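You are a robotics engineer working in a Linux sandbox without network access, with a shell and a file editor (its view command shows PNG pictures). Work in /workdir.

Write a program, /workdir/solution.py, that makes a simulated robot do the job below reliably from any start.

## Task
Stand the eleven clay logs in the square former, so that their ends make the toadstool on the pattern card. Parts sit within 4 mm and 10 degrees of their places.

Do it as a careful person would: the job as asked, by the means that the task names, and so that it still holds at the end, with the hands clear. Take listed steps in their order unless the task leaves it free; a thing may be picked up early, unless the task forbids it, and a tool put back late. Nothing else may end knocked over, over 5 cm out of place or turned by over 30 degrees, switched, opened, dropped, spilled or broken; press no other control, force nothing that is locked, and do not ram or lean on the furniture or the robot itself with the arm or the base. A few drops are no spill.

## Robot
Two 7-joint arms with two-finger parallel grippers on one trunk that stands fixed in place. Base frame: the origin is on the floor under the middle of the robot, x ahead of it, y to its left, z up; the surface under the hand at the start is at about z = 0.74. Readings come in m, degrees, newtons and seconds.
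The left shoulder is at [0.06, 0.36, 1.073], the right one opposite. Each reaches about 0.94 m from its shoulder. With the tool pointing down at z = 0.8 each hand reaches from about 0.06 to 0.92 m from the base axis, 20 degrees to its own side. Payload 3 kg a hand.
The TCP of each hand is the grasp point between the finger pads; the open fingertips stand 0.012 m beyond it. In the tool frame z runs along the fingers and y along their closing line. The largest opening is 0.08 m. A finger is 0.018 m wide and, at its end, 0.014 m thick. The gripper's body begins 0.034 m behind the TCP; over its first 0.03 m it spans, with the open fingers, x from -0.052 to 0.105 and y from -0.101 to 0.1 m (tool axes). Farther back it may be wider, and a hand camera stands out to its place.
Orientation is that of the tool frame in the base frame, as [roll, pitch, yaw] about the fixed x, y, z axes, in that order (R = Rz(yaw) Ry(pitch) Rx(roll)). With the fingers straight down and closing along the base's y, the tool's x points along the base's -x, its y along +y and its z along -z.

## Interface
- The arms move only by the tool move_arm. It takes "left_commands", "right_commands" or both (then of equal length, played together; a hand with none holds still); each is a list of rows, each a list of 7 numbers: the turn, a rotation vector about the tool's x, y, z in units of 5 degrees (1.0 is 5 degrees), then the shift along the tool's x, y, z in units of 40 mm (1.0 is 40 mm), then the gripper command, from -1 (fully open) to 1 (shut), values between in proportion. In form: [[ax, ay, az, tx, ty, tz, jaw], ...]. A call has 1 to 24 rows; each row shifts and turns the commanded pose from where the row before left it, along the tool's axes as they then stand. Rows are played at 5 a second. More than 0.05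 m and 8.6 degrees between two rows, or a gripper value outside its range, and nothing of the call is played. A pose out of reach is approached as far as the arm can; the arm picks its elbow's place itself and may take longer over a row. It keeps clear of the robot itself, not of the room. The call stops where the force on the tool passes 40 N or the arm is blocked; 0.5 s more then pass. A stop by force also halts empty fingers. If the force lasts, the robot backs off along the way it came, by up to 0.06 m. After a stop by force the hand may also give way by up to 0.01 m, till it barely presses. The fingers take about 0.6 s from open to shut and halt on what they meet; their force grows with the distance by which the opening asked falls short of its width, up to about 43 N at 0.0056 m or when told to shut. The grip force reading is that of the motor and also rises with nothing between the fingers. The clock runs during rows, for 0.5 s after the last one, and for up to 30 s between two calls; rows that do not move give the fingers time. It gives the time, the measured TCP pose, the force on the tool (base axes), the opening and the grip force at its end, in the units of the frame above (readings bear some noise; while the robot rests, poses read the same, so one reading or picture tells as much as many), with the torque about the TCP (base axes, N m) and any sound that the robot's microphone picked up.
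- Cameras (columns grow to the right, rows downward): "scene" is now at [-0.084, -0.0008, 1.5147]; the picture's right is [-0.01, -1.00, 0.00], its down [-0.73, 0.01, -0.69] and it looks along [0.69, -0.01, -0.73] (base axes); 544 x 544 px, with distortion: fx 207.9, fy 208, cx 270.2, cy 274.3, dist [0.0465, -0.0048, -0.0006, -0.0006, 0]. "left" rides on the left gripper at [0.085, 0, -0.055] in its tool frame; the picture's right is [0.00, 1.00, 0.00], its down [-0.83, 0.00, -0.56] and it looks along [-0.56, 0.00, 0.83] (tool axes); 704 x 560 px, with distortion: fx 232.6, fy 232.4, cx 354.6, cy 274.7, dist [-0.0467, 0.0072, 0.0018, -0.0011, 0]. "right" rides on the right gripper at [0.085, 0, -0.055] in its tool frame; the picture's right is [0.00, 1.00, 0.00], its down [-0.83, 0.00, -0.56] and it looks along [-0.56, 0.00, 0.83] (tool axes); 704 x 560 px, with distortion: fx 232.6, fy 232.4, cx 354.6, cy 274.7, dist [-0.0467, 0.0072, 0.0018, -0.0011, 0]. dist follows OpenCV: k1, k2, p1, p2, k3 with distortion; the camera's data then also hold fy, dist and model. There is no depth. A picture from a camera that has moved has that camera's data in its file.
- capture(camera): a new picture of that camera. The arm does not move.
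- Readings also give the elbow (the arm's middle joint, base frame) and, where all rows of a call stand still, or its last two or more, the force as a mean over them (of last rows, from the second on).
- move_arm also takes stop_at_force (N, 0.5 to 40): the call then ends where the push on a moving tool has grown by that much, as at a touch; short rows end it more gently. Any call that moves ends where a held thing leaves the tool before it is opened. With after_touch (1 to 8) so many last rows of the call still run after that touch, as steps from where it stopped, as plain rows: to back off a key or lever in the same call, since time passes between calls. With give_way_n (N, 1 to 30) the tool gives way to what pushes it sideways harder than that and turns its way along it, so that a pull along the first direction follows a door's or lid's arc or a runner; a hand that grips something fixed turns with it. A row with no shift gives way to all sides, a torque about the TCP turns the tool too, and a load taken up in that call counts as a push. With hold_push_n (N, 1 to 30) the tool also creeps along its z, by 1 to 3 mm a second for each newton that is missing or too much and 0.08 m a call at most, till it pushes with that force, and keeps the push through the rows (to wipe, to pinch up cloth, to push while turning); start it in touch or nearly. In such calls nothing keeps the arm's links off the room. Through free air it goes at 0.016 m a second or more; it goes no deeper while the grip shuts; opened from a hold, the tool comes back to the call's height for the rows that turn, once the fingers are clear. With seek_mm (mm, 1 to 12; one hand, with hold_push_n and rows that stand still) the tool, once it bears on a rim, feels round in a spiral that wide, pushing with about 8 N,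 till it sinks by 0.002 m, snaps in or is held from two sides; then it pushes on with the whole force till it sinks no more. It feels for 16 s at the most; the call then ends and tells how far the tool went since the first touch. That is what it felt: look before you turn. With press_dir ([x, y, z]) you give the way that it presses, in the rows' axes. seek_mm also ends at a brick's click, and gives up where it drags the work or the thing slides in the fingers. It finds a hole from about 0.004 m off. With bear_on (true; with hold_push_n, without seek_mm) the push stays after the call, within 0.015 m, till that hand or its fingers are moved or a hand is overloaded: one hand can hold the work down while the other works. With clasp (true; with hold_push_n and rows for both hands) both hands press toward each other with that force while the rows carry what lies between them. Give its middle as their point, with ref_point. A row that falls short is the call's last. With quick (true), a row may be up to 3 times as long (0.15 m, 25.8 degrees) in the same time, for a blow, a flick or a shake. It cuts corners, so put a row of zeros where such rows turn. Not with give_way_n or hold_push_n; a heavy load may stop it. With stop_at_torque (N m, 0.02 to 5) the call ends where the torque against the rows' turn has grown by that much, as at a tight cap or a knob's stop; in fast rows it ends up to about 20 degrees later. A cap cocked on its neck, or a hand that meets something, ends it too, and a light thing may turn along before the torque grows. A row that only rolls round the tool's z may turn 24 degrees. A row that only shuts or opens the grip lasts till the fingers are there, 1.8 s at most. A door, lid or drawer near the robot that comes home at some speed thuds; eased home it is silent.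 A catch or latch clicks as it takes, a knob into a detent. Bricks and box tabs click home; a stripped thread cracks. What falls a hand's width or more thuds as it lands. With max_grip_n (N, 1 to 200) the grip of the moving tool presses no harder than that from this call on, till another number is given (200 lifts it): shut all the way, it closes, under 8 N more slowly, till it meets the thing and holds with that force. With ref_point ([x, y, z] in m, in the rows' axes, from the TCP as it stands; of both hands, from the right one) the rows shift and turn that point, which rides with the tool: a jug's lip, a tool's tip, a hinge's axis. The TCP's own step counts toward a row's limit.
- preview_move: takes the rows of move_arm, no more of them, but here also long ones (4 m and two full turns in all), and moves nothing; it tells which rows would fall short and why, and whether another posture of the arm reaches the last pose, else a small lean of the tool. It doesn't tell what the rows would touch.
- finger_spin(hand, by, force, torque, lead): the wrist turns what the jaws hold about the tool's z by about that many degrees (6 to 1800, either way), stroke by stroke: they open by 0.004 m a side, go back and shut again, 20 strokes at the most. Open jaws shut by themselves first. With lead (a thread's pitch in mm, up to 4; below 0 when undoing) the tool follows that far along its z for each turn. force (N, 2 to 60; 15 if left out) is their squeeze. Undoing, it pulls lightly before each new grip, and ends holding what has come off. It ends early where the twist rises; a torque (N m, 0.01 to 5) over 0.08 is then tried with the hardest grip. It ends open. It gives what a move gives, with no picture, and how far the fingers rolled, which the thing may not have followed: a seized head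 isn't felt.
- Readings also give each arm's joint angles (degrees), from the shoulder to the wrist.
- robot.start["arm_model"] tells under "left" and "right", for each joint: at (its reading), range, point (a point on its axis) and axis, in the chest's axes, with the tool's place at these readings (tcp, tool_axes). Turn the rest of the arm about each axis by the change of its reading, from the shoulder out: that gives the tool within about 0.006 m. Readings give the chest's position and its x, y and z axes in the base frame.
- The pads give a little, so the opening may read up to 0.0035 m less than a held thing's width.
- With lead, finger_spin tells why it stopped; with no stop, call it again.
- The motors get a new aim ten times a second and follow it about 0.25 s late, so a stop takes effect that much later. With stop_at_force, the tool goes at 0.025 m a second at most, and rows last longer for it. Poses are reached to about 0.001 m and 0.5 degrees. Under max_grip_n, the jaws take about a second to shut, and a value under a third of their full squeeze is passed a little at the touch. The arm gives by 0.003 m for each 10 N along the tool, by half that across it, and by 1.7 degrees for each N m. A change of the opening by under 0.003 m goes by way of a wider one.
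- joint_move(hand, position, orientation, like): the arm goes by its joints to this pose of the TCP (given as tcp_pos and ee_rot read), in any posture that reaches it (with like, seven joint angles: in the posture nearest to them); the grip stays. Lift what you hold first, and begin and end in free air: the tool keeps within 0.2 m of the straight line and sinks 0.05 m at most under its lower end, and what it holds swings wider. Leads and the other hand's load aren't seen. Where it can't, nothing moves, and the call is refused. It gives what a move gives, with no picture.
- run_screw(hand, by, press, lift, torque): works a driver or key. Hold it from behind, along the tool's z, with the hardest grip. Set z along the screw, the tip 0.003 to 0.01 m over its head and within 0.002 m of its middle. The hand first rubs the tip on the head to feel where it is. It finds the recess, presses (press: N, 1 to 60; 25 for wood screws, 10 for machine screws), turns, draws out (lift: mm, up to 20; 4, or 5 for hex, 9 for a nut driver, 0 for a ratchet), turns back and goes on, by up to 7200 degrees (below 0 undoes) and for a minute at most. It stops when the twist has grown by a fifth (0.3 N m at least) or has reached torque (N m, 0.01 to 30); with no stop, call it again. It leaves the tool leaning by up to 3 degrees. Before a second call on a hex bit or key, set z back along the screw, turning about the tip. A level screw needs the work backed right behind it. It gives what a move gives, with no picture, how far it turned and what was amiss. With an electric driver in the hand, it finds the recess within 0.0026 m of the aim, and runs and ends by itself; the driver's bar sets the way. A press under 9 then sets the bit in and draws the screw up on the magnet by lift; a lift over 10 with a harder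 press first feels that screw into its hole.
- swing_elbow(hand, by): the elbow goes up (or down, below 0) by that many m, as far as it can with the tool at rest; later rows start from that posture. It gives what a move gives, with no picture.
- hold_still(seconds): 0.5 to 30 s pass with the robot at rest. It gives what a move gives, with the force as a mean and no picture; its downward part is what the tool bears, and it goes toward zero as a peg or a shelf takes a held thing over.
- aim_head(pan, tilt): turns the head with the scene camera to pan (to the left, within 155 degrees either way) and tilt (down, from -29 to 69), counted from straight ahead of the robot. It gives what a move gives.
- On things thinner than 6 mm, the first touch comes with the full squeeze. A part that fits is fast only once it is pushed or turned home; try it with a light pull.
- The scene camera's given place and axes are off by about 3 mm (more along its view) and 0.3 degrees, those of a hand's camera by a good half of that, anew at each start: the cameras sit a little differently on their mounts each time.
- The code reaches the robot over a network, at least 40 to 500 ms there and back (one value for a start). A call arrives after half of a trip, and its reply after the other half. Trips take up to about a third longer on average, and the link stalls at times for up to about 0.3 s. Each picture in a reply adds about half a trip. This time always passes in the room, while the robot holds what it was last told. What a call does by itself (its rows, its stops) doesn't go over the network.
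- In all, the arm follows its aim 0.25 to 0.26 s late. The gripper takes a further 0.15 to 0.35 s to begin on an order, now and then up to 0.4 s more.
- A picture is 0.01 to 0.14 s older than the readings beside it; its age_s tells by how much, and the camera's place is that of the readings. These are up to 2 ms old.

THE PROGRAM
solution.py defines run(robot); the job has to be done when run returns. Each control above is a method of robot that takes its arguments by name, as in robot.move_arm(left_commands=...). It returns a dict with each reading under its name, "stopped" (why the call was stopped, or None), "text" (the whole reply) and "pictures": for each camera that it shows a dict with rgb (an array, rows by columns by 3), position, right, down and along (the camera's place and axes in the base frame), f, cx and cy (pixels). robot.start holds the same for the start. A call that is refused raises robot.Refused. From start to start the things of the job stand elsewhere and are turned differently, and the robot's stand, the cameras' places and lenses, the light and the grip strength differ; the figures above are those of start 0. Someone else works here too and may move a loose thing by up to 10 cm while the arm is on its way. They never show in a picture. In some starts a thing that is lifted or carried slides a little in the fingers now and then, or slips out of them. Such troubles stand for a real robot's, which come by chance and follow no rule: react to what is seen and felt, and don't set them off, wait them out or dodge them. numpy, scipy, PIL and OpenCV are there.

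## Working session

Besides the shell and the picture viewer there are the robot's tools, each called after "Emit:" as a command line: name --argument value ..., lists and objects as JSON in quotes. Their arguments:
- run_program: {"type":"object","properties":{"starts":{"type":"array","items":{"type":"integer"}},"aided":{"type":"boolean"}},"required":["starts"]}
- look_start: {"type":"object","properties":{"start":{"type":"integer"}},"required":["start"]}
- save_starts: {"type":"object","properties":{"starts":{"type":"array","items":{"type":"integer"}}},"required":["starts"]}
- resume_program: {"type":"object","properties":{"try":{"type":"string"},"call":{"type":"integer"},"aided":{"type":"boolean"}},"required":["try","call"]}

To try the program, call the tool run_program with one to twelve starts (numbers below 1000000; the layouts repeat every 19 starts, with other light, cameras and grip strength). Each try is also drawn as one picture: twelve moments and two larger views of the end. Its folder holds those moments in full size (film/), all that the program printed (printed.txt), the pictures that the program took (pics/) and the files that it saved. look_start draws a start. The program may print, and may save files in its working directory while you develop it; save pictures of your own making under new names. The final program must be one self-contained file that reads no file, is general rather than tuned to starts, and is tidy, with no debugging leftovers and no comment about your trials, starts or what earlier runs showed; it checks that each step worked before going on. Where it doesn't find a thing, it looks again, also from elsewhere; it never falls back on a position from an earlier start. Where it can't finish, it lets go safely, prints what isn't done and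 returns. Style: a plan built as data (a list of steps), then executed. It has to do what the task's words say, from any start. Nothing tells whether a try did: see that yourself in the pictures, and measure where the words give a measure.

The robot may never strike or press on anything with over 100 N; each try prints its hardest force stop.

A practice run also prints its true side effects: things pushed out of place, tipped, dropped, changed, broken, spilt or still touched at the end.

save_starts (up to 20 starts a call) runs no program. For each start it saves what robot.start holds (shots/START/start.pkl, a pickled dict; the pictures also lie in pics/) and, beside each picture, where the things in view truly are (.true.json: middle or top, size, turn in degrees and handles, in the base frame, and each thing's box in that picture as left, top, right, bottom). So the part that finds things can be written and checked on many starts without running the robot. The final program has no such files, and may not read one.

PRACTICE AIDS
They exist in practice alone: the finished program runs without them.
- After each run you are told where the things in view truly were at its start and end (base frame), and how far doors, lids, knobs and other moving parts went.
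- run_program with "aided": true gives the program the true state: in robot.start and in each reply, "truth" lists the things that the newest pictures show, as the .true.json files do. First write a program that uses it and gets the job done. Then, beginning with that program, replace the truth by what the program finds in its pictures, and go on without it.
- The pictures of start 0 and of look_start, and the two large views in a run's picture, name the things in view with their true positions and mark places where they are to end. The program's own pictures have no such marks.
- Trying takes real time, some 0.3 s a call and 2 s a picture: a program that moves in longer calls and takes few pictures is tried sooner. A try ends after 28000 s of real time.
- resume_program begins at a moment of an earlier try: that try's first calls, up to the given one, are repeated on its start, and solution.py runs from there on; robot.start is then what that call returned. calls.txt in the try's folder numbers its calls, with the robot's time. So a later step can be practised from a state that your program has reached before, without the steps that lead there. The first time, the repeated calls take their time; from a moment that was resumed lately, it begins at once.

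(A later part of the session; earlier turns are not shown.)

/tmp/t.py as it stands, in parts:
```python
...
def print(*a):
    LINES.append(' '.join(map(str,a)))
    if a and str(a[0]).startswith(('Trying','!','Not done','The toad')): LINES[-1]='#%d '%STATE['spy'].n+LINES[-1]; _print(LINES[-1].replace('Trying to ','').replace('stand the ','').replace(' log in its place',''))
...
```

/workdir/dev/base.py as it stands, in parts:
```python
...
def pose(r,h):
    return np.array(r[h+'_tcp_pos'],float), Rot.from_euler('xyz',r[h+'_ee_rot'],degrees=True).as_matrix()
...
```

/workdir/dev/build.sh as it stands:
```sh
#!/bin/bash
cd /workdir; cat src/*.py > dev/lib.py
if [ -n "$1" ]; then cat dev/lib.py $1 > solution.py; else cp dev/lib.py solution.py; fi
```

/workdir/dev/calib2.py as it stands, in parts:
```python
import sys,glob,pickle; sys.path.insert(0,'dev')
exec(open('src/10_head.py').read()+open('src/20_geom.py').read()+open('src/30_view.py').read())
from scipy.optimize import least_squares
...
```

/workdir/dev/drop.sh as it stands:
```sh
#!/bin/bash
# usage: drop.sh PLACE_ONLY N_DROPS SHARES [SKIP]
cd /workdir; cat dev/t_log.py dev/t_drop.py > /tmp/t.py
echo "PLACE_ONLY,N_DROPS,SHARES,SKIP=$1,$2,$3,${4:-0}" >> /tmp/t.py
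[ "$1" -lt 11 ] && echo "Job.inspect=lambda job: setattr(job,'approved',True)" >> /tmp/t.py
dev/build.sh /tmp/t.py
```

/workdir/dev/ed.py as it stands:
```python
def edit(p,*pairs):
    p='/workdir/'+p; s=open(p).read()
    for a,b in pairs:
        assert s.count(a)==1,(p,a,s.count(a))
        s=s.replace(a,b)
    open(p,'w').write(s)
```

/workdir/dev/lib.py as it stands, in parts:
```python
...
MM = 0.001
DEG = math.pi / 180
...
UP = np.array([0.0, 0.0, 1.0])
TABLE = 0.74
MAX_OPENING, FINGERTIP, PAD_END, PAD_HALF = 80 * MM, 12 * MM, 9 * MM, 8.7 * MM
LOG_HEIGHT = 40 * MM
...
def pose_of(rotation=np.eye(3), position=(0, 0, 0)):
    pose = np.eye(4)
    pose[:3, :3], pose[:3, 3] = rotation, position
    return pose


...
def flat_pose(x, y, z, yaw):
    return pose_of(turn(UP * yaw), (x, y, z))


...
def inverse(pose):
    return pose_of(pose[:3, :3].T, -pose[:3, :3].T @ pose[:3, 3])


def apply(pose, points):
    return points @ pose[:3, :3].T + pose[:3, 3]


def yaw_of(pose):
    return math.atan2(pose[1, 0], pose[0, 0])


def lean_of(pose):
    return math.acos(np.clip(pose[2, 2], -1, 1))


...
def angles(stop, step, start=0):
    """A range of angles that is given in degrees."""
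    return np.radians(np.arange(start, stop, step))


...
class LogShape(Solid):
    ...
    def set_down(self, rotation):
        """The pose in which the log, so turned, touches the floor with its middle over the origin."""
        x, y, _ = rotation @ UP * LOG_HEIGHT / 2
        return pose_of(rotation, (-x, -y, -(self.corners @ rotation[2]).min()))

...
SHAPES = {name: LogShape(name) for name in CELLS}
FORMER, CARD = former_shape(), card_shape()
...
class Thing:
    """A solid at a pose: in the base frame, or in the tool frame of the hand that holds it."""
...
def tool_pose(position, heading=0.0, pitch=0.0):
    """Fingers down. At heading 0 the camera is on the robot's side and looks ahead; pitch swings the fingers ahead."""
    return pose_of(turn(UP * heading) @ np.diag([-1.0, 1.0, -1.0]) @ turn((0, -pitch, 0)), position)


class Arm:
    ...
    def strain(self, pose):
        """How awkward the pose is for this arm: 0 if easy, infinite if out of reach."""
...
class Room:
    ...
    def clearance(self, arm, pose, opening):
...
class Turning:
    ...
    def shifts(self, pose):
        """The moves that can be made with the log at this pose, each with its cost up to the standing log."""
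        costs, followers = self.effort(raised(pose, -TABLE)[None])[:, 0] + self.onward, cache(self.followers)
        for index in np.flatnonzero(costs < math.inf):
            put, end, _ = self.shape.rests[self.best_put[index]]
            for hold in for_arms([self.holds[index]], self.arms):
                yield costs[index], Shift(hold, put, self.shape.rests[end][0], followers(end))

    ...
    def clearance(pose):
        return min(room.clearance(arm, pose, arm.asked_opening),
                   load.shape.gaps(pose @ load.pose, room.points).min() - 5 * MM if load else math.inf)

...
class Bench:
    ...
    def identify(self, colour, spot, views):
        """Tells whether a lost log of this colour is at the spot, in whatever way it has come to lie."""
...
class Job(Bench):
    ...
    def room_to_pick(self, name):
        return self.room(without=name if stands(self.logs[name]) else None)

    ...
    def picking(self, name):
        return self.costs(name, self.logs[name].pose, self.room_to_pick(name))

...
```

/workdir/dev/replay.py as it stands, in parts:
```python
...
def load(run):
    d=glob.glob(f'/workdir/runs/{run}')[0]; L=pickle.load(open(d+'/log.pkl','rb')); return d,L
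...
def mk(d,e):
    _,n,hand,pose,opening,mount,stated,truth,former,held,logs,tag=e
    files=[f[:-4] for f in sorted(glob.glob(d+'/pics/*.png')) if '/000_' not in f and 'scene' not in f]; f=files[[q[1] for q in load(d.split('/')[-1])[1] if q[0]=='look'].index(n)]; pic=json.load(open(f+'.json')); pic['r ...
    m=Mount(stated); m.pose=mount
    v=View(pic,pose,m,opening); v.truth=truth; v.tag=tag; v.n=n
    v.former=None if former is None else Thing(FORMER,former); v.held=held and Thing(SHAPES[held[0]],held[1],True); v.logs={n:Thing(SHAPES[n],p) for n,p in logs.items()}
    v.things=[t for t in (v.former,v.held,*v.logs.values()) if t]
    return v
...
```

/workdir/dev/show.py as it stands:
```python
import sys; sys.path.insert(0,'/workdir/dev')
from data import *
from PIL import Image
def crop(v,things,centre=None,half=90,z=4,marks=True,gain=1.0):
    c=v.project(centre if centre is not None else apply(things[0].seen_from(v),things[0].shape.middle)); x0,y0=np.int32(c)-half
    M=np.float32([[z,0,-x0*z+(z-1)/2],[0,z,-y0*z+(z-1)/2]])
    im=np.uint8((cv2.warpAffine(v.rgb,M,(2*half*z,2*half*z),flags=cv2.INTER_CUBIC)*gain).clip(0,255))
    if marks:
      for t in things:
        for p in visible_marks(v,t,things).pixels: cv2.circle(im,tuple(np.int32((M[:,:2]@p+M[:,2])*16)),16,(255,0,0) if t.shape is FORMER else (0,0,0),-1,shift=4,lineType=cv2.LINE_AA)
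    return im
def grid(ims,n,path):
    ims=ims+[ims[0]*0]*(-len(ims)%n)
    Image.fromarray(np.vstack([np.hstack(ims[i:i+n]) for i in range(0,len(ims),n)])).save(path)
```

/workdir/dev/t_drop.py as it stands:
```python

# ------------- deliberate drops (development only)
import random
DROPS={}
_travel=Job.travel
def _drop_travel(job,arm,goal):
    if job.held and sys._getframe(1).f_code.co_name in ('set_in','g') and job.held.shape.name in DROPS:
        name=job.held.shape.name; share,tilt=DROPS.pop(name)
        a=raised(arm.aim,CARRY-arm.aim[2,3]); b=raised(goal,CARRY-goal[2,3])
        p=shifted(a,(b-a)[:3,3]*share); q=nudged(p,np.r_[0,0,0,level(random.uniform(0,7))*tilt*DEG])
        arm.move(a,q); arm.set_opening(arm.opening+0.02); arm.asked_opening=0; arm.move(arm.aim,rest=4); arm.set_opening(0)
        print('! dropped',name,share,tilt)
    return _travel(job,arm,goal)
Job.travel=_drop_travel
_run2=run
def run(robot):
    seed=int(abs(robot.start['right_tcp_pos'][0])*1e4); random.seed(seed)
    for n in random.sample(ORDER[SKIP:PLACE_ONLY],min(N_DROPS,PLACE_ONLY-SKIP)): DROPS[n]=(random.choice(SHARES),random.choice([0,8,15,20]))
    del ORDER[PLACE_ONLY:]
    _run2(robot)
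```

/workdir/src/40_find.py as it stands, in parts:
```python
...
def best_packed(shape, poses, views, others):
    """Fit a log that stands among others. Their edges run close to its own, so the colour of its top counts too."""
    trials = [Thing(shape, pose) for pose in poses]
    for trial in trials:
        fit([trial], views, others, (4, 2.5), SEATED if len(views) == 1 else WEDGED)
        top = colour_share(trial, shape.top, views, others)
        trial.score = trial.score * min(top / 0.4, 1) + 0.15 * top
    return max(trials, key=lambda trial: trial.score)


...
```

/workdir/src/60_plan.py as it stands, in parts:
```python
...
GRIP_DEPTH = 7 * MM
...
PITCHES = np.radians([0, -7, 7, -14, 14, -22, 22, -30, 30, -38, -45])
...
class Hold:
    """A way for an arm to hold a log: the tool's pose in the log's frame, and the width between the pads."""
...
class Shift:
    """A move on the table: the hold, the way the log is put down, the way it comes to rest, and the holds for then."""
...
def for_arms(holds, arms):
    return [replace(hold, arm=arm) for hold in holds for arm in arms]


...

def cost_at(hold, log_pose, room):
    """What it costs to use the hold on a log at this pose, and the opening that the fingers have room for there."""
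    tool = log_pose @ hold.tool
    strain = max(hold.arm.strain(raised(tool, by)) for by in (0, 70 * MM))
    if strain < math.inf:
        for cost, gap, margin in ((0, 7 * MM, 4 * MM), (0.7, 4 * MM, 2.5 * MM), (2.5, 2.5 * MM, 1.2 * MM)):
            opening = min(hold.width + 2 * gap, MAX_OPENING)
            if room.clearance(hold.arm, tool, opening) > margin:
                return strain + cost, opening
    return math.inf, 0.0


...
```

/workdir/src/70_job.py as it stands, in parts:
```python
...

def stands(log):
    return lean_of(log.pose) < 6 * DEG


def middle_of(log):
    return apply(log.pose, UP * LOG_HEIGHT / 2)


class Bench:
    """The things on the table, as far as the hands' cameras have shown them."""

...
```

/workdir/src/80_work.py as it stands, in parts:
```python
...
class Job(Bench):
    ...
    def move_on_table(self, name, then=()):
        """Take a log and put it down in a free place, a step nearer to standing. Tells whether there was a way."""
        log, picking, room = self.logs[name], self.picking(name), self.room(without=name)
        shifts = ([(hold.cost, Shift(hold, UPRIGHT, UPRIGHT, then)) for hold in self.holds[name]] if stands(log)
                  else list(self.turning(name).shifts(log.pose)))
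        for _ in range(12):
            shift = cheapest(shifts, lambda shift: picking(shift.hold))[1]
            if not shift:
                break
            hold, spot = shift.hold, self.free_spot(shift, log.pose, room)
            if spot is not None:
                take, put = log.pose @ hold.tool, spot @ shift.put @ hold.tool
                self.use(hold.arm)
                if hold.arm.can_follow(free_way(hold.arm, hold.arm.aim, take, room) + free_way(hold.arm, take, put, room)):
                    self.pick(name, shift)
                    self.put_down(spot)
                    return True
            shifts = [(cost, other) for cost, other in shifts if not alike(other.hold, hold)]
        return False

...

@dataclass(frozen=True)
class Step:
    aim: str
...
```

```bash
cd /workdir && export OMP_NUM_THREADS=1 && python3 - <<'E'
import sys; sys.path.insert(0,'dev')
from ed import edit
edit('src/40_find.py',("trial.score * min(top / 0.4, 1) + 0.15 * top","trial.score * min(top / 0.8, 1) ** 2 + 0.15 * top"))
E
dev/build.sh; cat > dev/e25.py <<'E'
import sys; sys.path.insert(0,'/workdir/dev')
from replay import *
import types
run='022_start56'; d,L=load(run)
job=Job(types.SimpleNamespace(start=pickle.load(open('/workdir/shots/18/start.pkl','rb'))))
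room=[e for e in L if e[0]=='room'][-1]; job.card=Thing(CARD,room[1]); job.furniture=room[2]
v=mk(d,[e for e in L if e[0]=='look'][-1]); job.former=v.former; job.logs=v.logs
vs=[mk(d,e) for e in [e for e in L if e[0]=='look'][-6:-2]]
print([q.tag for q in vs],job.card.pose[:3,3])
job.lost={'curved blue':Thing(SHAPES['curved blue'],flat_pose(0.5,0,TABLE,0))}; job.logs.pop('curved blue',None)
print(job.identify('blue',np.array([0.774,-0.36]),[mk(d,e) for e in [e for e in L if e[0]=='look' and e[11]=='look_at'][-4:]]))
log=job.logs['curved blue']; print(log.pose)
pickle.dump((job.card.pose,job.furniture,job.former.pose,{n:l.pose for n,l in job.logs.items()}),open('/tmp/j56.pkl','wb'))
S=list(job.turning('curved blue').shifts(log.pose)); pk=job.picking('curved blue')
print(len(S),sum(pk(s.hold)<math.inf for c,s in S))
room=job.room_to_pick('curved blue')
for c,s in sorted(S,key=lambda p:p[0])[:12]:
    T=log.pose@s.hold.tool; print('%.1f'%c,s.hold.arm.hand,T[:3,1],T[:3,2],'w%.0f'%(s.hold.width*1e3),s.hold.arm.strain(T),room.clearance(s.hold.arm,T,s.hold.width+0.005))
E
python3 dev/e25.py
```

```text
['look_at', 'look_at', 'look_at', 'look_at'] [ 0.88 -0.14  0.74]
True
[[ 0.   -0.9  -0.44  0.78]
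 [ 0.   -0.44  0.9  -0.37]
 [-1.   -0.    0.    0.75]
 [ 0.    0.    0.    1.  ]]
356 0
13.0 left [0.87 0.42 0.26] [ 0.43 -0.38 -0.82] w4 inf -0.01620079067314558
13.0 right [0.87 0.42 0.26] [ 0.43 -0.38 -0.82] w4 0.0 -0.01620079067314558
13.0 left [0.87 0.42 0.26] [ 0.45 -0.47 -0.76] w3 inf -0.01940774416251643
13.0 right [0.87 0.42 0.26] [ 0.45 -0.47 -0.76] w3 0.0 -0.01940774416251643
13.3 left [0.87 0.42 0.26] [ 0.43 -0.38 -0.82] w3 inf -0.014217496004300945
13.3 right [0.87 0.42 0.26] [ 0.43 -0.38 -0.82] w3 0.0 -0.014217496004300945
14.4 left [-0.9  -0.44 -0.  ] [ 0.34 -0.71 -0.62] w2 inf -0.02770901785979825
14.4 right [-0.9  -0.44 -0.  ] [ 0.34 -0.71 -0.62] w2 0.0 -0.02770901785979825
14.4 left [0.9  0.44 0.  ] [ 0.27 -0.55 -0.79] w2 inf -0.020137788317128702
14.4 right [0.9  0.44 0.  ] [ 0.27 -0.55 -0.79] w2 0.0 -0.020137788317128702
14.6 left [-0.9  -0.44 -0.  ] [ 0.37 -0.76 -0.53] w2 inf -0.02990591391115624
14.6 right [-0.9  -0.44 -0.  ] [ 0.37 -0.76 -0.53] w2 0.0 -0.02990591391115624
```

```bash
cd /workdir && export OMP_NUM_THREADS=1 && python3 - <<'E'
import sys; sys.path.insert(0,'dev')
from ed import edit
edit('src/60_plan.py',('''def cost_at(hold, log_pose, room):''','''def rough_shifts(log, arms):
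    """Moves with a hold from above at any heading, in which the log turns as it likes: they only get it out of a corner."""
    put = log.shape.set_down(log.pose[:3, :3])
    for heading, depth in itertools.product(angles(360, 15), (2 * GRIP_DEPTH, GRIP_DEPTH)):
        tool = inverse(log.pose) @ tool_pose(middle_of(log), heading)
        _, y, z = apply(inverse(tool), log.shape.corners).T
        tool = tool @ pose_of(position=(0, (y.min() + y.max()) / 2, z.min() + depth - FINGERTIP))
        for hold in for_arms([Hold(tool, np.ptp(y), 0)], arms):
            yield 80 - depth / (2 * MM), Shift(hold, put, put, [])


def cost_at(hold, log_pose, room):'''))
edit('src/80_work.py',("else list(self.turning(name).shifts(log.pose)))","else [*self.turning(name).shifts(log.pose), *rough_shifts(log, self.arms)])"))
edit('src/70_job.py',('''def stands(log):
    return lean_of(log.pose) < 6 * DEG


def middle_of(log):
    return apply(log.pose, UP * LOG_HEIGHT / 2)


''',''))
edit('src/30_view.py',('''@dataclass
class Marks:''','''def stands(log):
    return lean_of(log.pose) < 6 * DEG


def middle_of(log):
    return apply(log.pose, UP * LOG_HEIGHT / 2)


@dataclass
class Marks:'''))
E
dev/build.sh; cat >> dev/e25.py <<'E'
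print([(round(c+pk(s.hold),1),np.round(yaw_of(log.pose@s.hold.tool)/DEG),round(s.hold.width*1e3)) for c,s in rough_shifts(log,job.arms) if pk(s.hold)<math.inf])
E
python3 dev/e25.py | tail -1; for s in 58 59; do echo == $s; grep "pick\|identify\|dropped\|STOP\|press" runs/022_start$s/log.txt | grep -v "firm cost\|row [4-8] .*touch" | sed 's/closing.*put lean/put lean/; s/stopped in row//' | cut -c1-150; done
```

```text
[(73.7, np.float64(90.0), 40), (77.2, np.float64(90.0), 40)]
== 58
   #63 STOP  12 (right hand): touch [0.5662, -0.2047, 0.7955] [1.1, -0.3, 0.0] []
#75 ! dropped small red 1.0 0
#85 identify red [ 0.577 -0.189] 4 True 18s large red 0.74 (-0.2 -0.1 0.4|-0.4 -0.2 -0.2)
#94 identify red [ 0.578 -0.189] 4 True 9s small red 0.71 centre [ 0.5 -0.   0.8] tilt 27 vs 27
#95 pick brown right rough cost 4.0 pitch 0 roll 0 w 64.3 put lean 0 put pitch 0
#108 pick large red right rough cost 4.7 pitch 0 roll -1 w 33.4 put lean 0 put pitch 0
#121 pick small red right rough cost 10.6 pitch -5 roll 1 w 16.4 put lean 0 put pitch -32
#141 identify red [ 0.485 -0.094] 4 True 4s small red 0.78 (-0.0 0.5 0.0|-0.0 -0.0 -0.4)
   #167 STOP  12 (right hand): touch [0.5902, -0.164, 0.7946] [0.7, 0.5, 0.1] []
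   #193 STOP None [0.6089, -0.1816, 0.8477] [0.1, -0.6, 0.4] ['heard: thud']
#195 ! dropped medium red 1.0 0
#205 identify red [ 0.578 -0.188] 4 False 8s
#214 identify red [ 0.718 -0.22 ] 4 True 4s medium red 0.74 centre [ 0.5  0.1 -0.3] tilt 90 vs 90
#215 pick medium red right rough cost 0.4 pitch 5 roll 0 w 40.0 put lean 90 put pitch 5
#234 identify red [ 0.71  -0.094] 4 True 3s medium red 0.71 centre [ 0.5  0.5 -0.3] tilt 90 vs 90
#235 pick medium red right rough cost 4.5 pitch -32 roll 0 w 25.5 put lean 0 put pitch 58
#254 identify red [ 0.51  -0.064] 4 True 8s medium red 0.70 (-0.2 0.2 0.5|0.7 -0.2 0.5)
#263 identify blue [0.658 0.02 ] 4 True 4s curved blue 0.75 (0.0 0.7 0.0|0.0 0.0 1.0)
#340 ! dropped light green 0.3 8
#350 identify light green [ 0.578 -0.188] 4 False 7s
#359 identify light green [ 0.57  -0.092] 4 True 9s light green 0.75 centre [0.5 0.6 1. ] tilt 90 vs 91
#360 pick light green right rough cost 0.6 pitch -1 roll 1 w 40.0 put lean 90 put pitch 0
#379 identify light green [ 0.51  -0.064] 4 True 4s light green 0.68 centre [-0.2  0.5  0. ] tilt 90 vs 90
#380 pick light green right rough cost 1.4 pitch 40 roll 0 w 40.0 put lean 90 put pitch -38
#399 identify light green [ 0.485 -0.034] 4 True 4s light green 0.80 centre [-0.4  0.2 -0.2] tilt 90 vs 90
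#400 pick light green right rough cost 0.3 pitch -32 roll -0 w 12.0 put lean 0 put pitch 58
#421 identify light green [ 0.51  -0.034] 4 True 4s light green 0.75 (0.3 -0.1 0.0|-0.0 -0.0 -0.2)
#447 identify light green [ 0.577 -0.189] 4 True 1s light green 0.97 (-0.3 0.0 0.3|-0.1 -0.1 -0.3)
== 59
   #48 STOP  12 (left hand): touch [0.7343, 0.0112, 0.795] [0.0, 0.4, -0.3] []
   #64 STOP  11 (left hand): touch [0.6922, 0.0269, 0.7967] [0.5, -0.1, 0.9] []
#95 identify red [ 0.628 -0.172] 4 False 0s
#104 identify red [ 0.554 -0.176] 4 True 4s medium red 0.86 (0.6 0.5 0.0|0.0 -0.0 0.2)
#116 ! dropped medium red 1.0 8
#125 identify red [0.708 0.019] 4 False 8s
#134 identify red [ 0.65  -0.132] 4 True 8s medium red 0.75 centre [-0.3  0.1  1.3] tilt 90 vs 89
#136 pick medium red right rough cost 0.4 pitch 0 roll 1 w 40.0 put lean 90 put pitch -0
#157 identify red [ 0.61  -0.197] 4 True 3s medium red 0.86 centre [-0.4 -0.1  0.3] tilt 90 vs 90
#158 pick medium red right rough cost 11.1 pitch -32 roll 0 w 23.3 put lean 0 put pitch 58
#179 identify red [ 0.61  -0.197] 4 True 4s medium red 0.86 (0.2 0.1 -0.0|-0.0 0.0 -0.0)
#204 ! dropped small blue 0.3 15
#215 identify blue [0.708 0.019] 4 False 1s
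#224 identify blue [ 0.794 -0.068] 4 True 4s small blue 0.81 centre [-0.3 -0.1  0.4] tilt 90 vs 90
#225 pick small blue right rough cost 11.5 pitch -16 roll -0 w 25.2 put lean 90 put pitch -16
#243 identify blue [ 0.685 -0.227] 4 True 4s small blue 0.86 centre [-0.   0.2  0.4] tilt 90 vs 90
#244 pick small blue right rough cost 0.3 pitch -32 roll 0 w 25.9 put lean 0 put pitch 58
#264 identify blue [ 0.635 -0.227] 4 True 4s small blue 0.90 (-0.5 0.0 0.0|-0.0 0.0 -0.1)
#363 ! dropped curved blue 1.0 20
#374 identify blue [0.708 0.019] 4 False 11s
#383 identify blue [ 0.782 -0.024] 4 True 7s curved blue 0.75 centre [ 0.1  0.3 -0.7] tilt 90 vs 90
#386 pick curved blue right rough cost 11.3 pitch -32 roll -0 w 3.5 put lean 90 put pitch -32
#406 identify blue [ 0.685 -0.107] 4 True 4s curved blue 0.73 centre [ 0.5  0.  -0.7] tilt 90 vs 90
#407 pick curved blue right rough cost 6.4 pitch -31 roll 15 w 3.6 put lean 0 put pitch 58
#427 identify blue [ 0.635 -0.107] 4 True 3s curved blue 0.79 (0.3 0.4 0.0|-0.0 0.0 0.8)
```

```bash
cd /workdir && dev/drop.sh 11 3 "[0.3,0.6,1.0,1.0]" 3
```

```text
(no output)
```

Emit:
run_program --starts '[56,60,61,62]' --aided true

```text
start 56: the program ran to its end; ended at 996 s after 434 calls; force stops 0; side effects: none; picture: runs/023_start56/film.png
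truly, at the start (base frame, m): square cane former middle [0.762, -0.265, 0.756], turned 95.0 degrees; dark green clay log middle [0.676, 0.162, 0.76], turned -154.0 degrees; light green clay log middle [0.52, -0.093, 0.76], turned -10.0 degrees; small blue clay log middle [0.789, 0.067, 0.76], turned -117.0 degrees; cream clay log middle [0.837, 0.154, 0.76], turned 130.0 degrees; large blue clay log middle [0.635, -0.003, 0.76], turned -54.0 degrees; brown clay log middle [0.753, 0.19, 0.76], turned 94.0 degrees; small red clay log middle [0.75, -0.12, 0.76], turned -35.0 degrees; large red clay log middle [0.562, 0.001, 0.76], turned 22.0 degrees; medium red clay log middle [0.61, 0.066, 0.76], turned 60.0 degrees; yellow clay log middle [0.707, -0.007, 0.76], turned 116.0 degrees; curved blue clay log middle [0.602, -0.145, 0.76], turned 23.0 degrees; picket fence middle [0.702, 0.307, 0.755], turned -84.0 degrees; blue garden seat middle [0.649, 0.31, 0.755], turned -102.0 degrees; picket fence middle [0.749, 0.307, 0.755], turned -95.0 degrees; stone well middle [0.587, 0.31, 0.75], turned -90.0 degrees
truly, at the end (base frame, m): square cane former middle [0.762, -0.265, 0.756], turned 95.0 degrees; dark green clay log middle [0.732, -0.255, 0.77], turned -85.0 degrees; light green clay log middle [0.734, -0.288, 0.77], turned -85.0 degrees; small blue clay log middle [0.752, -0.243, 0.77], turned -85.0 degrees; cream clay log middle [0.748, -0.261, 0.77], turned -85.0 degrees; large blue clay log middle [0.755, -0.286, 0.77], turned -85.0 degrees; brown clay log middle [0.762, -0.265, 0.77], turned -85.0 degrees; small red clay log middle [0.777, -0.239, 0.77], turned -86.0 degrees; large red clay log middle [0.782, -0.263, 0.77], turned -86.0 degrees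; medium red clay log middle [0.781, -0.284, 0.77], turned -85.0 degrees; yellow clay log middle [0.782, -0.241, 0.77], turned -85.0 degrees; curved blue clay log middle [0.787, -0.286, 0.77], turned 6.0 degrees; garden base middle [0.632, 0.562, 0.753], turned -90.0 degrees; baking pin middle [0.672, -0.435, 0.818], turned -90.0 degrees; tiny orange toadstool middle [0.482, 0.447, 0.758], turned -90.0 degrees; baking pin middle [0.722, -0.435, 0.818], turned -90.0 degrees
#112 ! dropped small red 0.6 0
#113 small red: the small red log slipped out of the fingers.
#222 ! dropped light green 0.6 8
#223 light green: the light green log slipped out of the fingers.
#326 ! dropped curved blue 1.0 8
#327 curved blue: the curved blue log slipped out of the fingers.
#434 The toadstool stands in the former.

start 60: the program ran to its end; ended at 1174 s after 497 calls; force stops 0; side effects: none; picture: runs/023_start60/film.png
truly, at the start (base frame, m): square cane former middle [0.428, 0.003, 0.756], turned 112.0 degrees; dark green clay log middle [0.698, 0.125, 0.76], turned -100.0 degrees; light green clay log middle [0.598, 0.128, 0.76], turned -159.0 degrees; small blue clay log middle [0.753, 0.097, 0.76], turned 94.0 degrees; cream clay log middle [0.728, -0.023, 0.76], turned 91.0 degrees; large blue clay log middle [0.642, 0.0, 0.76], turned 41.0 degrees; brown clay log middle [0.601, 0.215, 0.76], turned -50.0 degrees; small red clay log middle [0.724, 0.021, 0.76], turned 54.0 degrees; large red clay log middle [0.58, 0.012, 0.76], turned -3.0 degrees; medium red clay log middle [0.762, -0.071, 0.76], turned 34.0 degrees; yellow clay log middle [0.773, 0.01, 0.76], turned -130.0 degrees; curved blue clay log middle [0.593, -0.096, 0.76],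 turned -143.0 degrees; blue garden seat middle [0.599, 0.41, 0.755], turned -102.0 degrees; picket fence middle [0.652, 0.407, 0.755], turned -84.0 degrees; rose arch middle [0.605, 0.484, 0.768], turned -82.0 degrees; stone well middle [0.537, 0.41, 0.75], turned -90.0 degrees
truly, at the end (base frame, m): square cane former middle [0.428, 0.003, 0.756], turned 112.0 degrees; dark green clay log middle [0.396, 0.004, 0.77], turned -69.0 degrees; light green clay log middle [0.409, -0.027, 0.77], turned -68.0 degrees; small blue clay log middle [0.412, 0.021, 0.77], turned -68.0 degrees; cream clay log middle [0.413, 0.001, 0.77], turned -68.0 degrees; large blue clay log middle [0.428, -0.019, 0.77], turned -69.0 degrees; brown clay log middle [0.428, 0.003, 0.77], turned -68.0 degrees; small red clay log middle [0.435, 0.032, 0.77], turned -70.0 degrees; large red clay log middle [0.447, 0.01, 0.77], turned -69.0 degrees; medium red clay log middle [0.452, -0.01, 0.77], turned -69.0 degrees; yellow clay log middle [0.441, 0.033, 0.77], turned -67.0 degrees; curved blue clay log middle [0.458, -0.01, 0.77], turned 23.0 degrees; rose arch middle [0.605, 0.484, 0.768], turned -82.0 degrees; orange snail middle [0.546, 0.484, 0.756], turned -70.0 degrees; tiny yellow toadstool middle [0.482, 0.477, 0.758], turned -90.0 degrees; picket fence middle [0.655, 0.484, 0.755], turned -93.0 degrees
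#165 ! dropped dark green 1.0 15
#166 dark green: the dark green log slipped out of the fingers.
#234 ! dropped light green 1.0 15
#235 light green: the light green log slipped out of the fingers.
#336 ! dropped yellow 1.0 0
#337 yellow: the yellow log slipped out of the fingers.
#405 curved blue: the curved blue log is not as it was.
#497 The toadstool stands in the former.

start 61: the program ran to its end; ended at 951 s after 387 calls; force stops 0; side effects: none; picture: runs/023_start61/film.png
truly, at the start (base frame, m): square cane former middle [0.698, -0.104, 0.756], turned -92.0 degrees; dark green clay log middle [0.671, -0.242, 0.76], turned 48.0 degrees; light green clay log middle [0.712, 0.095, 0.76], turned 19.0 degrees; small blue clay log middle [0.615, -0.012, 0.76], turned -54.0 degrees; cream clay log middle [0.574, -0.135, 0.76], turned 156.0 degrees; large blue clay log middle [0.676, -0.371, 0.76], turned 38.0 degrees; brown clay log middle [0.54, 0.056, 0.76], turned 149.0 degrees; small red clay log middle [0.671, 0.149, 0.76], turned -151.0 degrees; large red clay log middle [0.616, 0.153, 0.76], turned -121.0 degrees; medium red clay log middle [0.586, -0.089, 0.76], turned 17.0 degrees; yellow clay log middle [0.786, 0.134, 0.76], turned -22.0 degrees; curved blue clay log middle [0.462, -0.221, 0.76], turned -6.0 degrees; picket fence middle [0.652, 0.257, 0.755], turned -84.0 degrees; rose arch middle [0.605, 0.334, 0.768], turned -82.0 degrees; blue garden seat middle [0.599, 0.26, 0.755], turned -102.0 degrees; picket fence middle [0.699, 0.257, 0.755], turned -95.0 degrees
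truly, at the end (base frame, m): square cane former middle [0.698, -0.104, 0.756], turned -92.0 degrees; dark green clay log middle [0.669, -0.09, 0.77], turned -91.0 degrees; light green clay log middle [0.667, -0.122, 0.77], turned -93.0 degrees; small blue clay log middle [0.691, -0.081, 0.77], turned -93.0 degrees; cream clay log middle [0.684, -0.098, 0.77], turned -93.0 degrees; large blue clay log middle [0.689, -0.124, 0.77], turned -93.0 degrees; brown clay log middle [0.699, -0.104, 0.77], turned -91.0 degrees; small red clay log middle [0.718, -0.08, 0.77], turned -92.0 degrees; large red clay log middle [0.72, -0.104, 0.77], turned -92.0 degrees; medium red clay log middle [0.716, -0.125, 0.77], turned -92.0 degrees; yellow clay log middle [0.827, 0.126, 0.741], turned -162.0 degrees; curved blue clay log middle [0.462, -0.221, 0.76], turned -6.0 degrees; baking pin middle [0.622, -0.485, 0.818], turned -90.0 degrees; baking pin middle [0.672, -0.485, 0.818], turned -90.0 degrees; garden base middle [0.582, 0.512, 0.753], turned -90.0 degrees; baking pin middle [0.722, -0.485, 0.818], turned -90.0 degrees
#73 ! dropped small red 1.0 0
#74 small red: the small red log slipped out of the fingers.
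#100 small red: the small red log slipped out of the fingers.
#243 ! dropped large blue 0.6 0
#245 large blue: the large blue log slipped out of the fingers.
#368 ! dropped yellow 0.3 8
#369 yellow: the yellow log slipped out of the fingers.
#386 yellow: no grip reaches the yellow log.
#386 yellow: no grip reaches the yellow log.
#386 yellow: no grip reaches the yellow log.
#386 yellow: no grip reaches the yellow log.
#386 yellow: no grip reaches the yellow log.
#386 yellow: no grip reaches the yellow log.
#386 yellow: no grip reaches the yellow log.
#386 yellow: no grip reaches the yellow log.
#387 Not done: yellow; curved blue; check the finished picture.

start 62: the program ran to its end; ended at 1126 s after 475 calls; force stops 0; side effects: none; picture: runs/023_start62/film.png
truly, at the start (base frame, m): square cane former middle [0.717, 0.045, 0.756], turned -90.0 degrees; dark green clay log middle [0.656, 0.154, 0.76], turned -163.0 degrees; light green clay log middle [0.813, 0.074, 0.76], turned -32.0 degrees; small blue clay log middle [0.542, 0.025, 0.76], turned -176.0 degrees; cream clay log middle [0.832, 0.264, 0.76], turned 83.0 degrees; large blue clay log middle [0.834, -0.07, 0.76], turned 58.0 degrees; brown clay log middle [0.52, -0.043, 0.76], turned 73.0 degrees; small red clay log middle [0.581, -0.066, 0.76], turned -124.0 degrees; large red clay log middle [0.808, 0.21, 0.76], turned 60.0 degrees; medium red clay log middle [0.676, 0.218, 0.76], turned -36.0 degrees; yellow clay log middle [0.662, -0.111, 0.76], turned -92.0 degrees; curved blue clay log middle [0.607, 0.244, 0.76], turned -85.0 degrees; tiny purple toadstool middle [0.519, 0.412, 0.758], turned -90.0 degrees; stone well middle [0.587, 0.41, 0.75], turned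 -90.0 degrees; tiny yellow toadstool middle [0.532, 0.477, 0.758], turned -90.0 degrees; blue garden seat middle [0.649, 0.41, 0.755], turned -102.0 degrees
truly, at the end (base frame, m): square cane former middle [0.717, 0.045, 0.756], turned -90.0 degrees; dark green clay log middle [0.73, 0.074, 0.77], turned -179.0 degrees; light green clay log middle [0.697, 0.074, 0.77], turned 179.0 degrees; small blue clay log middle [0.74, 0.053, 0.77], turned -179.0 degrees; cream clay log middle [0.722, 0.059, 0.77], turned -179.0 degrees; large blue clay log middle [0.697, 0.053, 0.77], turned 180.0 degrees; brown clay log middle [0.719, 0.045, 0.77], turned -180.0 degrees; small red clay log middle [0.742, 0.027, 0.77], turned 180.0 degrees; large red clay log middle [0.718, 0.025, 0.77], turned -180.0 degrees; medium red clay log middle [0.697, 0.027, 0.77], turned -180.0 degrees; yellow clay log middle [0.74, 0.022, 0.77], turned 180.0 degrees; curved blue clay log middle [0.694, 0.022, 0.77], turned -180.0 degrees; tiny yellow toadstool middle [0.532, 0.477, 0.758], turned -90.0 degrees; rose arch middle [0.655, 0.484, 0.768], turned -82.0 degrees; orange snail middle [0.596, 0.483, 0.756], turned -70.0 degrees; tiny orange toadstool middle [0.482, 0.547, 0.758], turned -90.0 degrees
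#95 ! dropped medium red 1.0 20
#97 medium red: the medium red log slipped out of the fingers.
#145 medium red: the medium red log is not as wide in the fingers as it should be.
#165 medium red: the medium red log slipped out of the fingers.
#227 medium red: the medium red log has moved in the fingers.
#240 medium red: the medium red log is not as it was.
#297 ! dropped large blue 1.0 0
#298 large blue: the large blue log slipped out of the fingers.
#372 ! dropped light green 1.0 15
#374 light green: the light green log slipped out of the fingers.
#475 The toadstool stands in the former.
```

```bash
cd /workdir && export OMP_NUM_THREADS=1 && python3 - <<'E'
import sys; sys.path.insert(0,'dev')
from ed import edit
edit('src/60_plan.py',('''    put = log.shape.set_down(log.pose[:3, :3])
    for heading, depth in itertools.product(angles(360, 15), (2 * GRIP_DEPTH, GRIP_DEPTH)):
        tool = inverse(log.pose) @ tool_pose(middle_of(log), heading)
        _, y, z = apply(inverse(tool), log.shape.corners).T
        tool = tool @ pose_of(position=(0, (y.min() + y.max()) / 2, z.min() + depth - FINGERTIP))
        for hold in for_arms([Hold(tool, np.ptp(y), 0)], arms):
            yield 80 - depth / (2 * MM), Shift(hold, put, put, [])
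''','''    put, corners = log.shape.set_down(log.pose[:3, :3]), apply(log.pose, log.shape.corners)
    for heading, pitch, depth in itertools.product(angles(360, 15), PITCHES[::2], (GRIP_DEPTH, 2 * GRIP_DEPTH)):
        tool = tool_pose((*middle_of(log)[:2], corners[:, 2].max() - depth), heading, pitch)
        across = apply(inverse(tool), corners)[:, 1]
        tool = inverse(log.pose) @ tool @ pose_of(position=(0, (across.min() + across.max()) / 2, -FINGERTIP))
        for hold in for_arms([Hold(tool, np.ptp(across), 0)], arms):
            yield 80 + abs(pitch) / (8 * DEG) - depth / (2 * MM), Shift(hold, put, put, [])
'''))
E
dev/build.sh; cat > dev/e25.py <<'E'
import sys; sys.path.insert(0,'/workdir/dev')
from replay import *
import types
run,name=sys.argv[1:3]; d,L=load(run); spot=np.array(eval(sys.argv[3]))
job=Job(types.SimpleNamespace(start=pickle.load(open('/workdir/shots/%d/start.pkl'%(int(run.split('start')[1])%19),'rb'))))
room=[e for e in L if e[0]=='room'][-1]; job.card=Thing(CARD,room[1]); job.furniture=room[2]
v=mk(d,[e for e in L if e[0]=='look'][-1]); job.former=v.former; job.logs=v.logs
print(job.card.pose[:3,3])
job.lost={name:Thing(SHAPES[name],flat_pose(0.5,0,TABLE,0))}; job.logs.pop(name,None)
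print(job.identify(SHAPES[name].colour,spot,[mk(d,e) for e in [e for e in L if e[0]=='look' and e[11]=='look_at'][-4:]]))
log=job.logs[name]; print(log.pose,apply(log.pose,log.shape.corners).max(0))
S=list(job.turning(name).shifts(log.pose)); pk=job.picking(name)
print(len(S),sum(pk(s.hold)<math.inf for c,s in S))
print([(round(float(c+pk(s.hold)),1),round(yaw_of(log.pose@s.hold.tool)/DEG),round(s.hold.width*1e3)) for c,s in rough_shifts(log,job.arms) if pk(s.hold)<math.inf])
E
python3 dev/e25.py 023_start61 yellow 0.82,0.126;  python3 dev/e25.py 022_start56 "curved blue" 0.774,-0.36 | tail -1;  for s in 56 60 62; do echo == $s; grep "pick\|identify\|dropped\|STOP\|press\|Trying" runs/023_start$s/log.txt | grep -v "firm cost\|row [4-8] .*touch" | sed 's/closing.*put lean/put lean/; s/stopped in row//' | cut -c1-130; done
```

```text
[ 0.82 -0.11  0.74]
True
[[ 0.67  0.68  0.32  0.82]
 [ 0.22  0.22 -0.95  0.15]
 [-0.71  0.7   0.    0.75]
 [ 0.    0.    0.    1.  ]] [0.85 0.15 0.76]
240 0
[(82.8, 180, 49), (83.4, -90, 46), (82.2, -75, 37), (83.3, -60, 42), (83.8, -30, 53), (82.1, -15, 53), (82.8, 0, 49), (80.6, 90, 46), (77.9, 90, 46), (81.4, 90, 46), (80.5, 90, 46), (79.4, 105, 37), (80.2, 105, 37), (79.2, 105, 37), (79.2, 120, 42), (76.5, 120, 42), (80.2, 120, 42), (79.2, 120, 42), (79.0, 135, 49), (74.8, 135, 49), (79.2, 135, 49), (76.5, 135, 49), (80.2, 135, 49), (79.2, 135, 49), (78.2, 150, 53), (74.8, 150, 53), (79.2, 150, 53), (76.5, 150, 53), (80.2, 150, 53), (79.2, 150, 53), (80.8, 165, 53), (77.2, 165, 53), (79.2, 165, 53), (76.5, 165, 53), (80.2, 165, 53), (79.2, 165, 53)]
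[(80.1, 60, 47), (78.2, 75, 45), (77.2, 90, 40), (73.7, 90, 40), (77.4, 90, 40), (78.1, 105, 32)]
== 56
   #100 STOP  12 (right hand): touch [0.7424, -0.2639, 0.7949] [0.8, 0.3, -0.1] []
#112 ! dropped small red 0.6 0
#113 Trying to stand the small red log in its place: the small red log slipped out of the fingers.
#121 identify red [ 0.762 -0.265] 4 False 8s
#130 identify red [ 0.77  -0.192] 4 True 5s small red 0.87 (-0.6 0.3 0.0|0.0 -0.0 0.2)
#222 ! dropped light green 0.6 8
#223 Trying to stand the light green log in its place: the light green log slipped out of the fingers.
#231 identify light green [ 0.762 -0.265] 4 False 7s
#240 identify light green [ 0.586 -0.228] 4 True 4s light green 0.89 centre [-0.3 -0.2  0. ] tilt 90 vs 90
#241 pick light green right rough cost 1.4 pitch 40 roll 0 w 40.0 put lean 90 put pitch -38
#264 identify light green [ 0.535 -0.23 ] 4 True 3s light green 0.88 centre [ 0.2 -0.6 -0.2] tilt 90 vs 90
#265 pick light green right rough cost 0.3 pitch -32 roll 0 w 12.0 put lean 0 put pitch 58
#285 identify light green [ 0.535 -0.26 ] 4 True 4s light green 0.85 (-0.2 0.4 -0.0|0.0 -0.0 0.0)
#326 ! dropped curved blue 1.0 8
#327 Trying to stand the curved blue log in its place: the curved blue log slipped out of the fingers.
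#335 identify blue [ 0.762 -0.265] 4 False 10s
#346 identify blue [ 0.798 -0.332] 4 True 5s curved blue 0.72 centre [-0.6  0.1 -0.7] tilt 90 vs 90
#347 pick curved blue right rough cost 0.0 pitch 0 roll 0 w 43.4 put lean 90 put pitch 0
#368 identify blue [ 0.635 -0.29 ] 4 True 4s curved blue 0.73 centre [ 0.   0.3 -0.7] tilt 90 vs 90
#369 pick curved blue right rough cost 1.7 pitch -0 roll 0 w 40.0 put lean 90 put pitch -6
#388 identify blue [ 0.635 -0.23 ] 4 True 4s curved blue 0.77 centre [ 0.5 -0.4 -0.7] tilt 90 vs 90
#389 pick curved blue right rough cost 6.4 pitch -31 roll 15 w 3.6 put lean 0 put pitch 58
#409 identify blue [ 0.61 -0.23] 4 True 4s curved blue 0.76 centre [ 0.3  0.3 -0. ] tilt 180 vs 0
== 60
   #49 STOP  12 (left hand): touch [0.454, 0.0123, 0.7947] [-0.1, -0.5, -0.2] []
   #71 STOP  11 (right hand): touch [0.4095, -0.0015, 0.7953] [-0.4, 0.2, 1.4] []
#165 ! dropped dark green 1.0 15
#166 Trying to stand the dark green log in its place: the dark green log slipped out of the fingers.
#175 identify dark green [0.428 0.002] 4 False 8s
#184 identify dark green [0.402 0.172] 4 True 3s dark green 0.84 centre [-0.2 -0.1  0. ] tilt 90 vs 90
#185 pick dark green left rough cost 0.2 pitch -32 roll 0 w 46.5 put lean 0 put pitch 58
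#208 identify dark green [0.46  0.188] 4 True 3s dark green 0.83 (-0.2 -0.3 0.0|0.0 -0.0 0.0)
#234 ! dropped light green 1.0 15
#235 Trying to stand the light green log in its place: the light green log slipped out of the fingers.
#244 identify light green [0.428 0.003] 4 False 2s
#254 identify light green [ 0.294 -0.16 ] 4 True 2s light green 0.79 centre [-0.1  0.1  0. ] tilt 90 vs 90
#262 identify red [0.428 0.003] 4 True 1s medium red 0.97 (0.1 0.5 0.5|-0.0 -0.1 0.3)
#271 identify blue [0.428 0.003] 4 True 1s large blue 1.03 (-0.7 -0.3 0.0|0.0 0.3 -0.1)
#272 pick light green right rough cost 0.2 pitch -32 roll 0 w 31.5 put lean 0 put pitch 58
#295 identify light green [ 0.46  -0.172] 4 True 3s light green 0.86 (-0.2 -0.0 0.0|-0.0 -0.0 -0.7)
#314 pick yellow left rough cost 4.9 pitch -7 roll -0 w 24.6 put lean 0 put pitch -7
#336 ! dropped yellow 1.0 0
#337 Trying to stand the yellow log in its place: the yellow log slipped out of the fingers.
#346 identify yellow [0.428 0.003] 4 False 8s
#355 identify yellow [0.438 0.224] 4 True 3s yellow 0.75 centre [-0.2 -0.5 -0.7] tilt 90 vs 90
#356 pick yellow left rough cost 6.4 pitch -31 roll -15 w 3.6 put lean 0 put pitch 58
#381 identify yellow [0.46  0.188] 4 True 4s yellow 0.75 (0.1 -0.1 0.0|-0.0 -0.0 -1.2)
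#405 Trying to stand the curved blue log in its place: the curved blue log is not as it was.
#413 identify blue [ 0.592 -0.103] 4 False 0s
#422 identify blue [ 0.678 -0.136] 4 True 4s curved blue 0.71 (0.3 0.6 40.0|-127.7 -126.9 0.0)
#423 pick curved blue right rough cost 1.2 pitch 52 roll -0 w 34.9 put lean 90 put pitch -38
#445 identify blue [ 0.66  -0.112] 4 True 4s curved blue 0.69 centre [ 0.1 -0.1 -0.7] tilt 90 vs 90
#446 pick curved blue right rough cost 6.4 pitch -31 roll 15 w 3.6 put lean 0 put pitch 58
#468 identify blue [ 0.685 -0.112] 4 True 4s curved blue 0.76 centre [ 0.4 -0.3  0. ] tilt 180 vs 0
== 62
   #30 STOP  11 (left hand): touch [0.7179, 0.0442, 0.7951] [-0.7, 0.4, -0.1] []
   #47 STOP  11 (left hand): touch [0.7163, 0.018, 0.7958] [-0.2, -0.1, -1.1] []
   #65 STOP  12 (left hand): touch [0.7215, 0.0637, 0.797] [-0.1, 0.2, 0.0] []
#95 ! dropped medium red 1.0 20
#97 Trying to stand the medium red log in its place: the medium red log slipped out of the fingers.
#105 identify red [0.717 0.045] 4 False 8s
#114 identify red [0.606 0.052] 4 True 8s medium red 0.66 centre [-0.4 -0.6  0.3] tilt 90 vs 90
#115 pick medium red left rough cost 0.7 pitch -0 roll -0 w 40.0 put lean 90 put pitch -0
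#137 identify red [0.585 0.106] 4 True 3s medium red 0.71 centre [-0.4  0.1  0.3] tilt 90 vs 90
#138 pick medium red left rough cost 11.1 pitch -32 roll 0 w 23.3 put lean 0 put pitch 58
#145 Trying to stand the medium red log in its place: the medium red log is not as wide in the fingers as it should be.
#154 identify red [0.585 0.105] 4 True 4s medium red 0.77 centre [-0.2 -0.1  0.3] tilt 90 vs 90
#155 pick medium red left rough cost 11.1 pitch -32 roll 0 w 23.3 put lean 0 put pitch 58
   #165 STOP  3 (left hand): the held thing left the tool; the commanded pose is now the measured one [0.5804, 0.1153, 0.7849] [0.
#165 Trying to stand the medium red log in its place: the medium red log slipped out of the fingers.
#175 identify red [0.584 0.107] 4 True 3s medium red 0.74 centre [ 0.1 -0.1 -0.3] tilt 90 vs 90
#176 pick medium red left rough cost 0.4 pitch -5 roll -0 w 40.0 put lean 90 put pitch -5
#197 identify red [0.585 0.106] 4 True 8s medium red 0.64 centre [-0.2 -0.4 -0.3] tilt 90 vs 90
#198 pick medium red left rough cost 4.5 pitch -32 roll 0 w 25.5 put lean 0 put pitch 58
#219 identify red [0.56  0.106] 4 True 6s medium red 0.58 (0.9 0.2 0.0|0.0 0.0 2.1)
#227 Trying to stand the medium red log in its place: the medium red log has moved in the fingers.
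#240 Trying to stand the medium red log in its place: the medium red log is not as it was.
#249 identify red [0.585 0.106] 4 True 8s medium red 0.62 (0.0 0.2 1.0|0.0 0.4 0.3)
#297 ! dropped large blue 1.0 0
#298 Trying to stand the large blue log in its place: the large blue log slipped out of the fingers.
#307 identify blue [0.718 0.045] 4 True 10s large blue 0.63 centre [-0.3  0.5  1. ] tilt 62 vs 61
#311 pick large blue left rough cost 6.4 pitch -29 roll 1 w 19.1 put lean 0 put pitch 32
#329 identify blue [0.585 0.046] 4 True 7s large blue 0.63 (-0.5 0.5 0.0|-0.0 -0.0 -1.1)
#372 ! dropped light green 1.0 15
#374 Trying to stand the light green log in its place: the light green log slipped out of the fingers.
#382 identify light green [0.717 0.044] 4 False 7s
#391 identify light green [0.53 0.06] 4 True 3s light green 0.75 centre [-0.2  0.2  0. ] tilt 90 vs 90
#392 pick light green left rough cost 0.2 pitch -32 roll 0 w 31.5 put lean 0 put pitch 58
#411 identify light green [0.51  0.076] 4 True 6s light green 0.61 (-1.2 0.1 0.0|0.0 -0.0 0.2)
```

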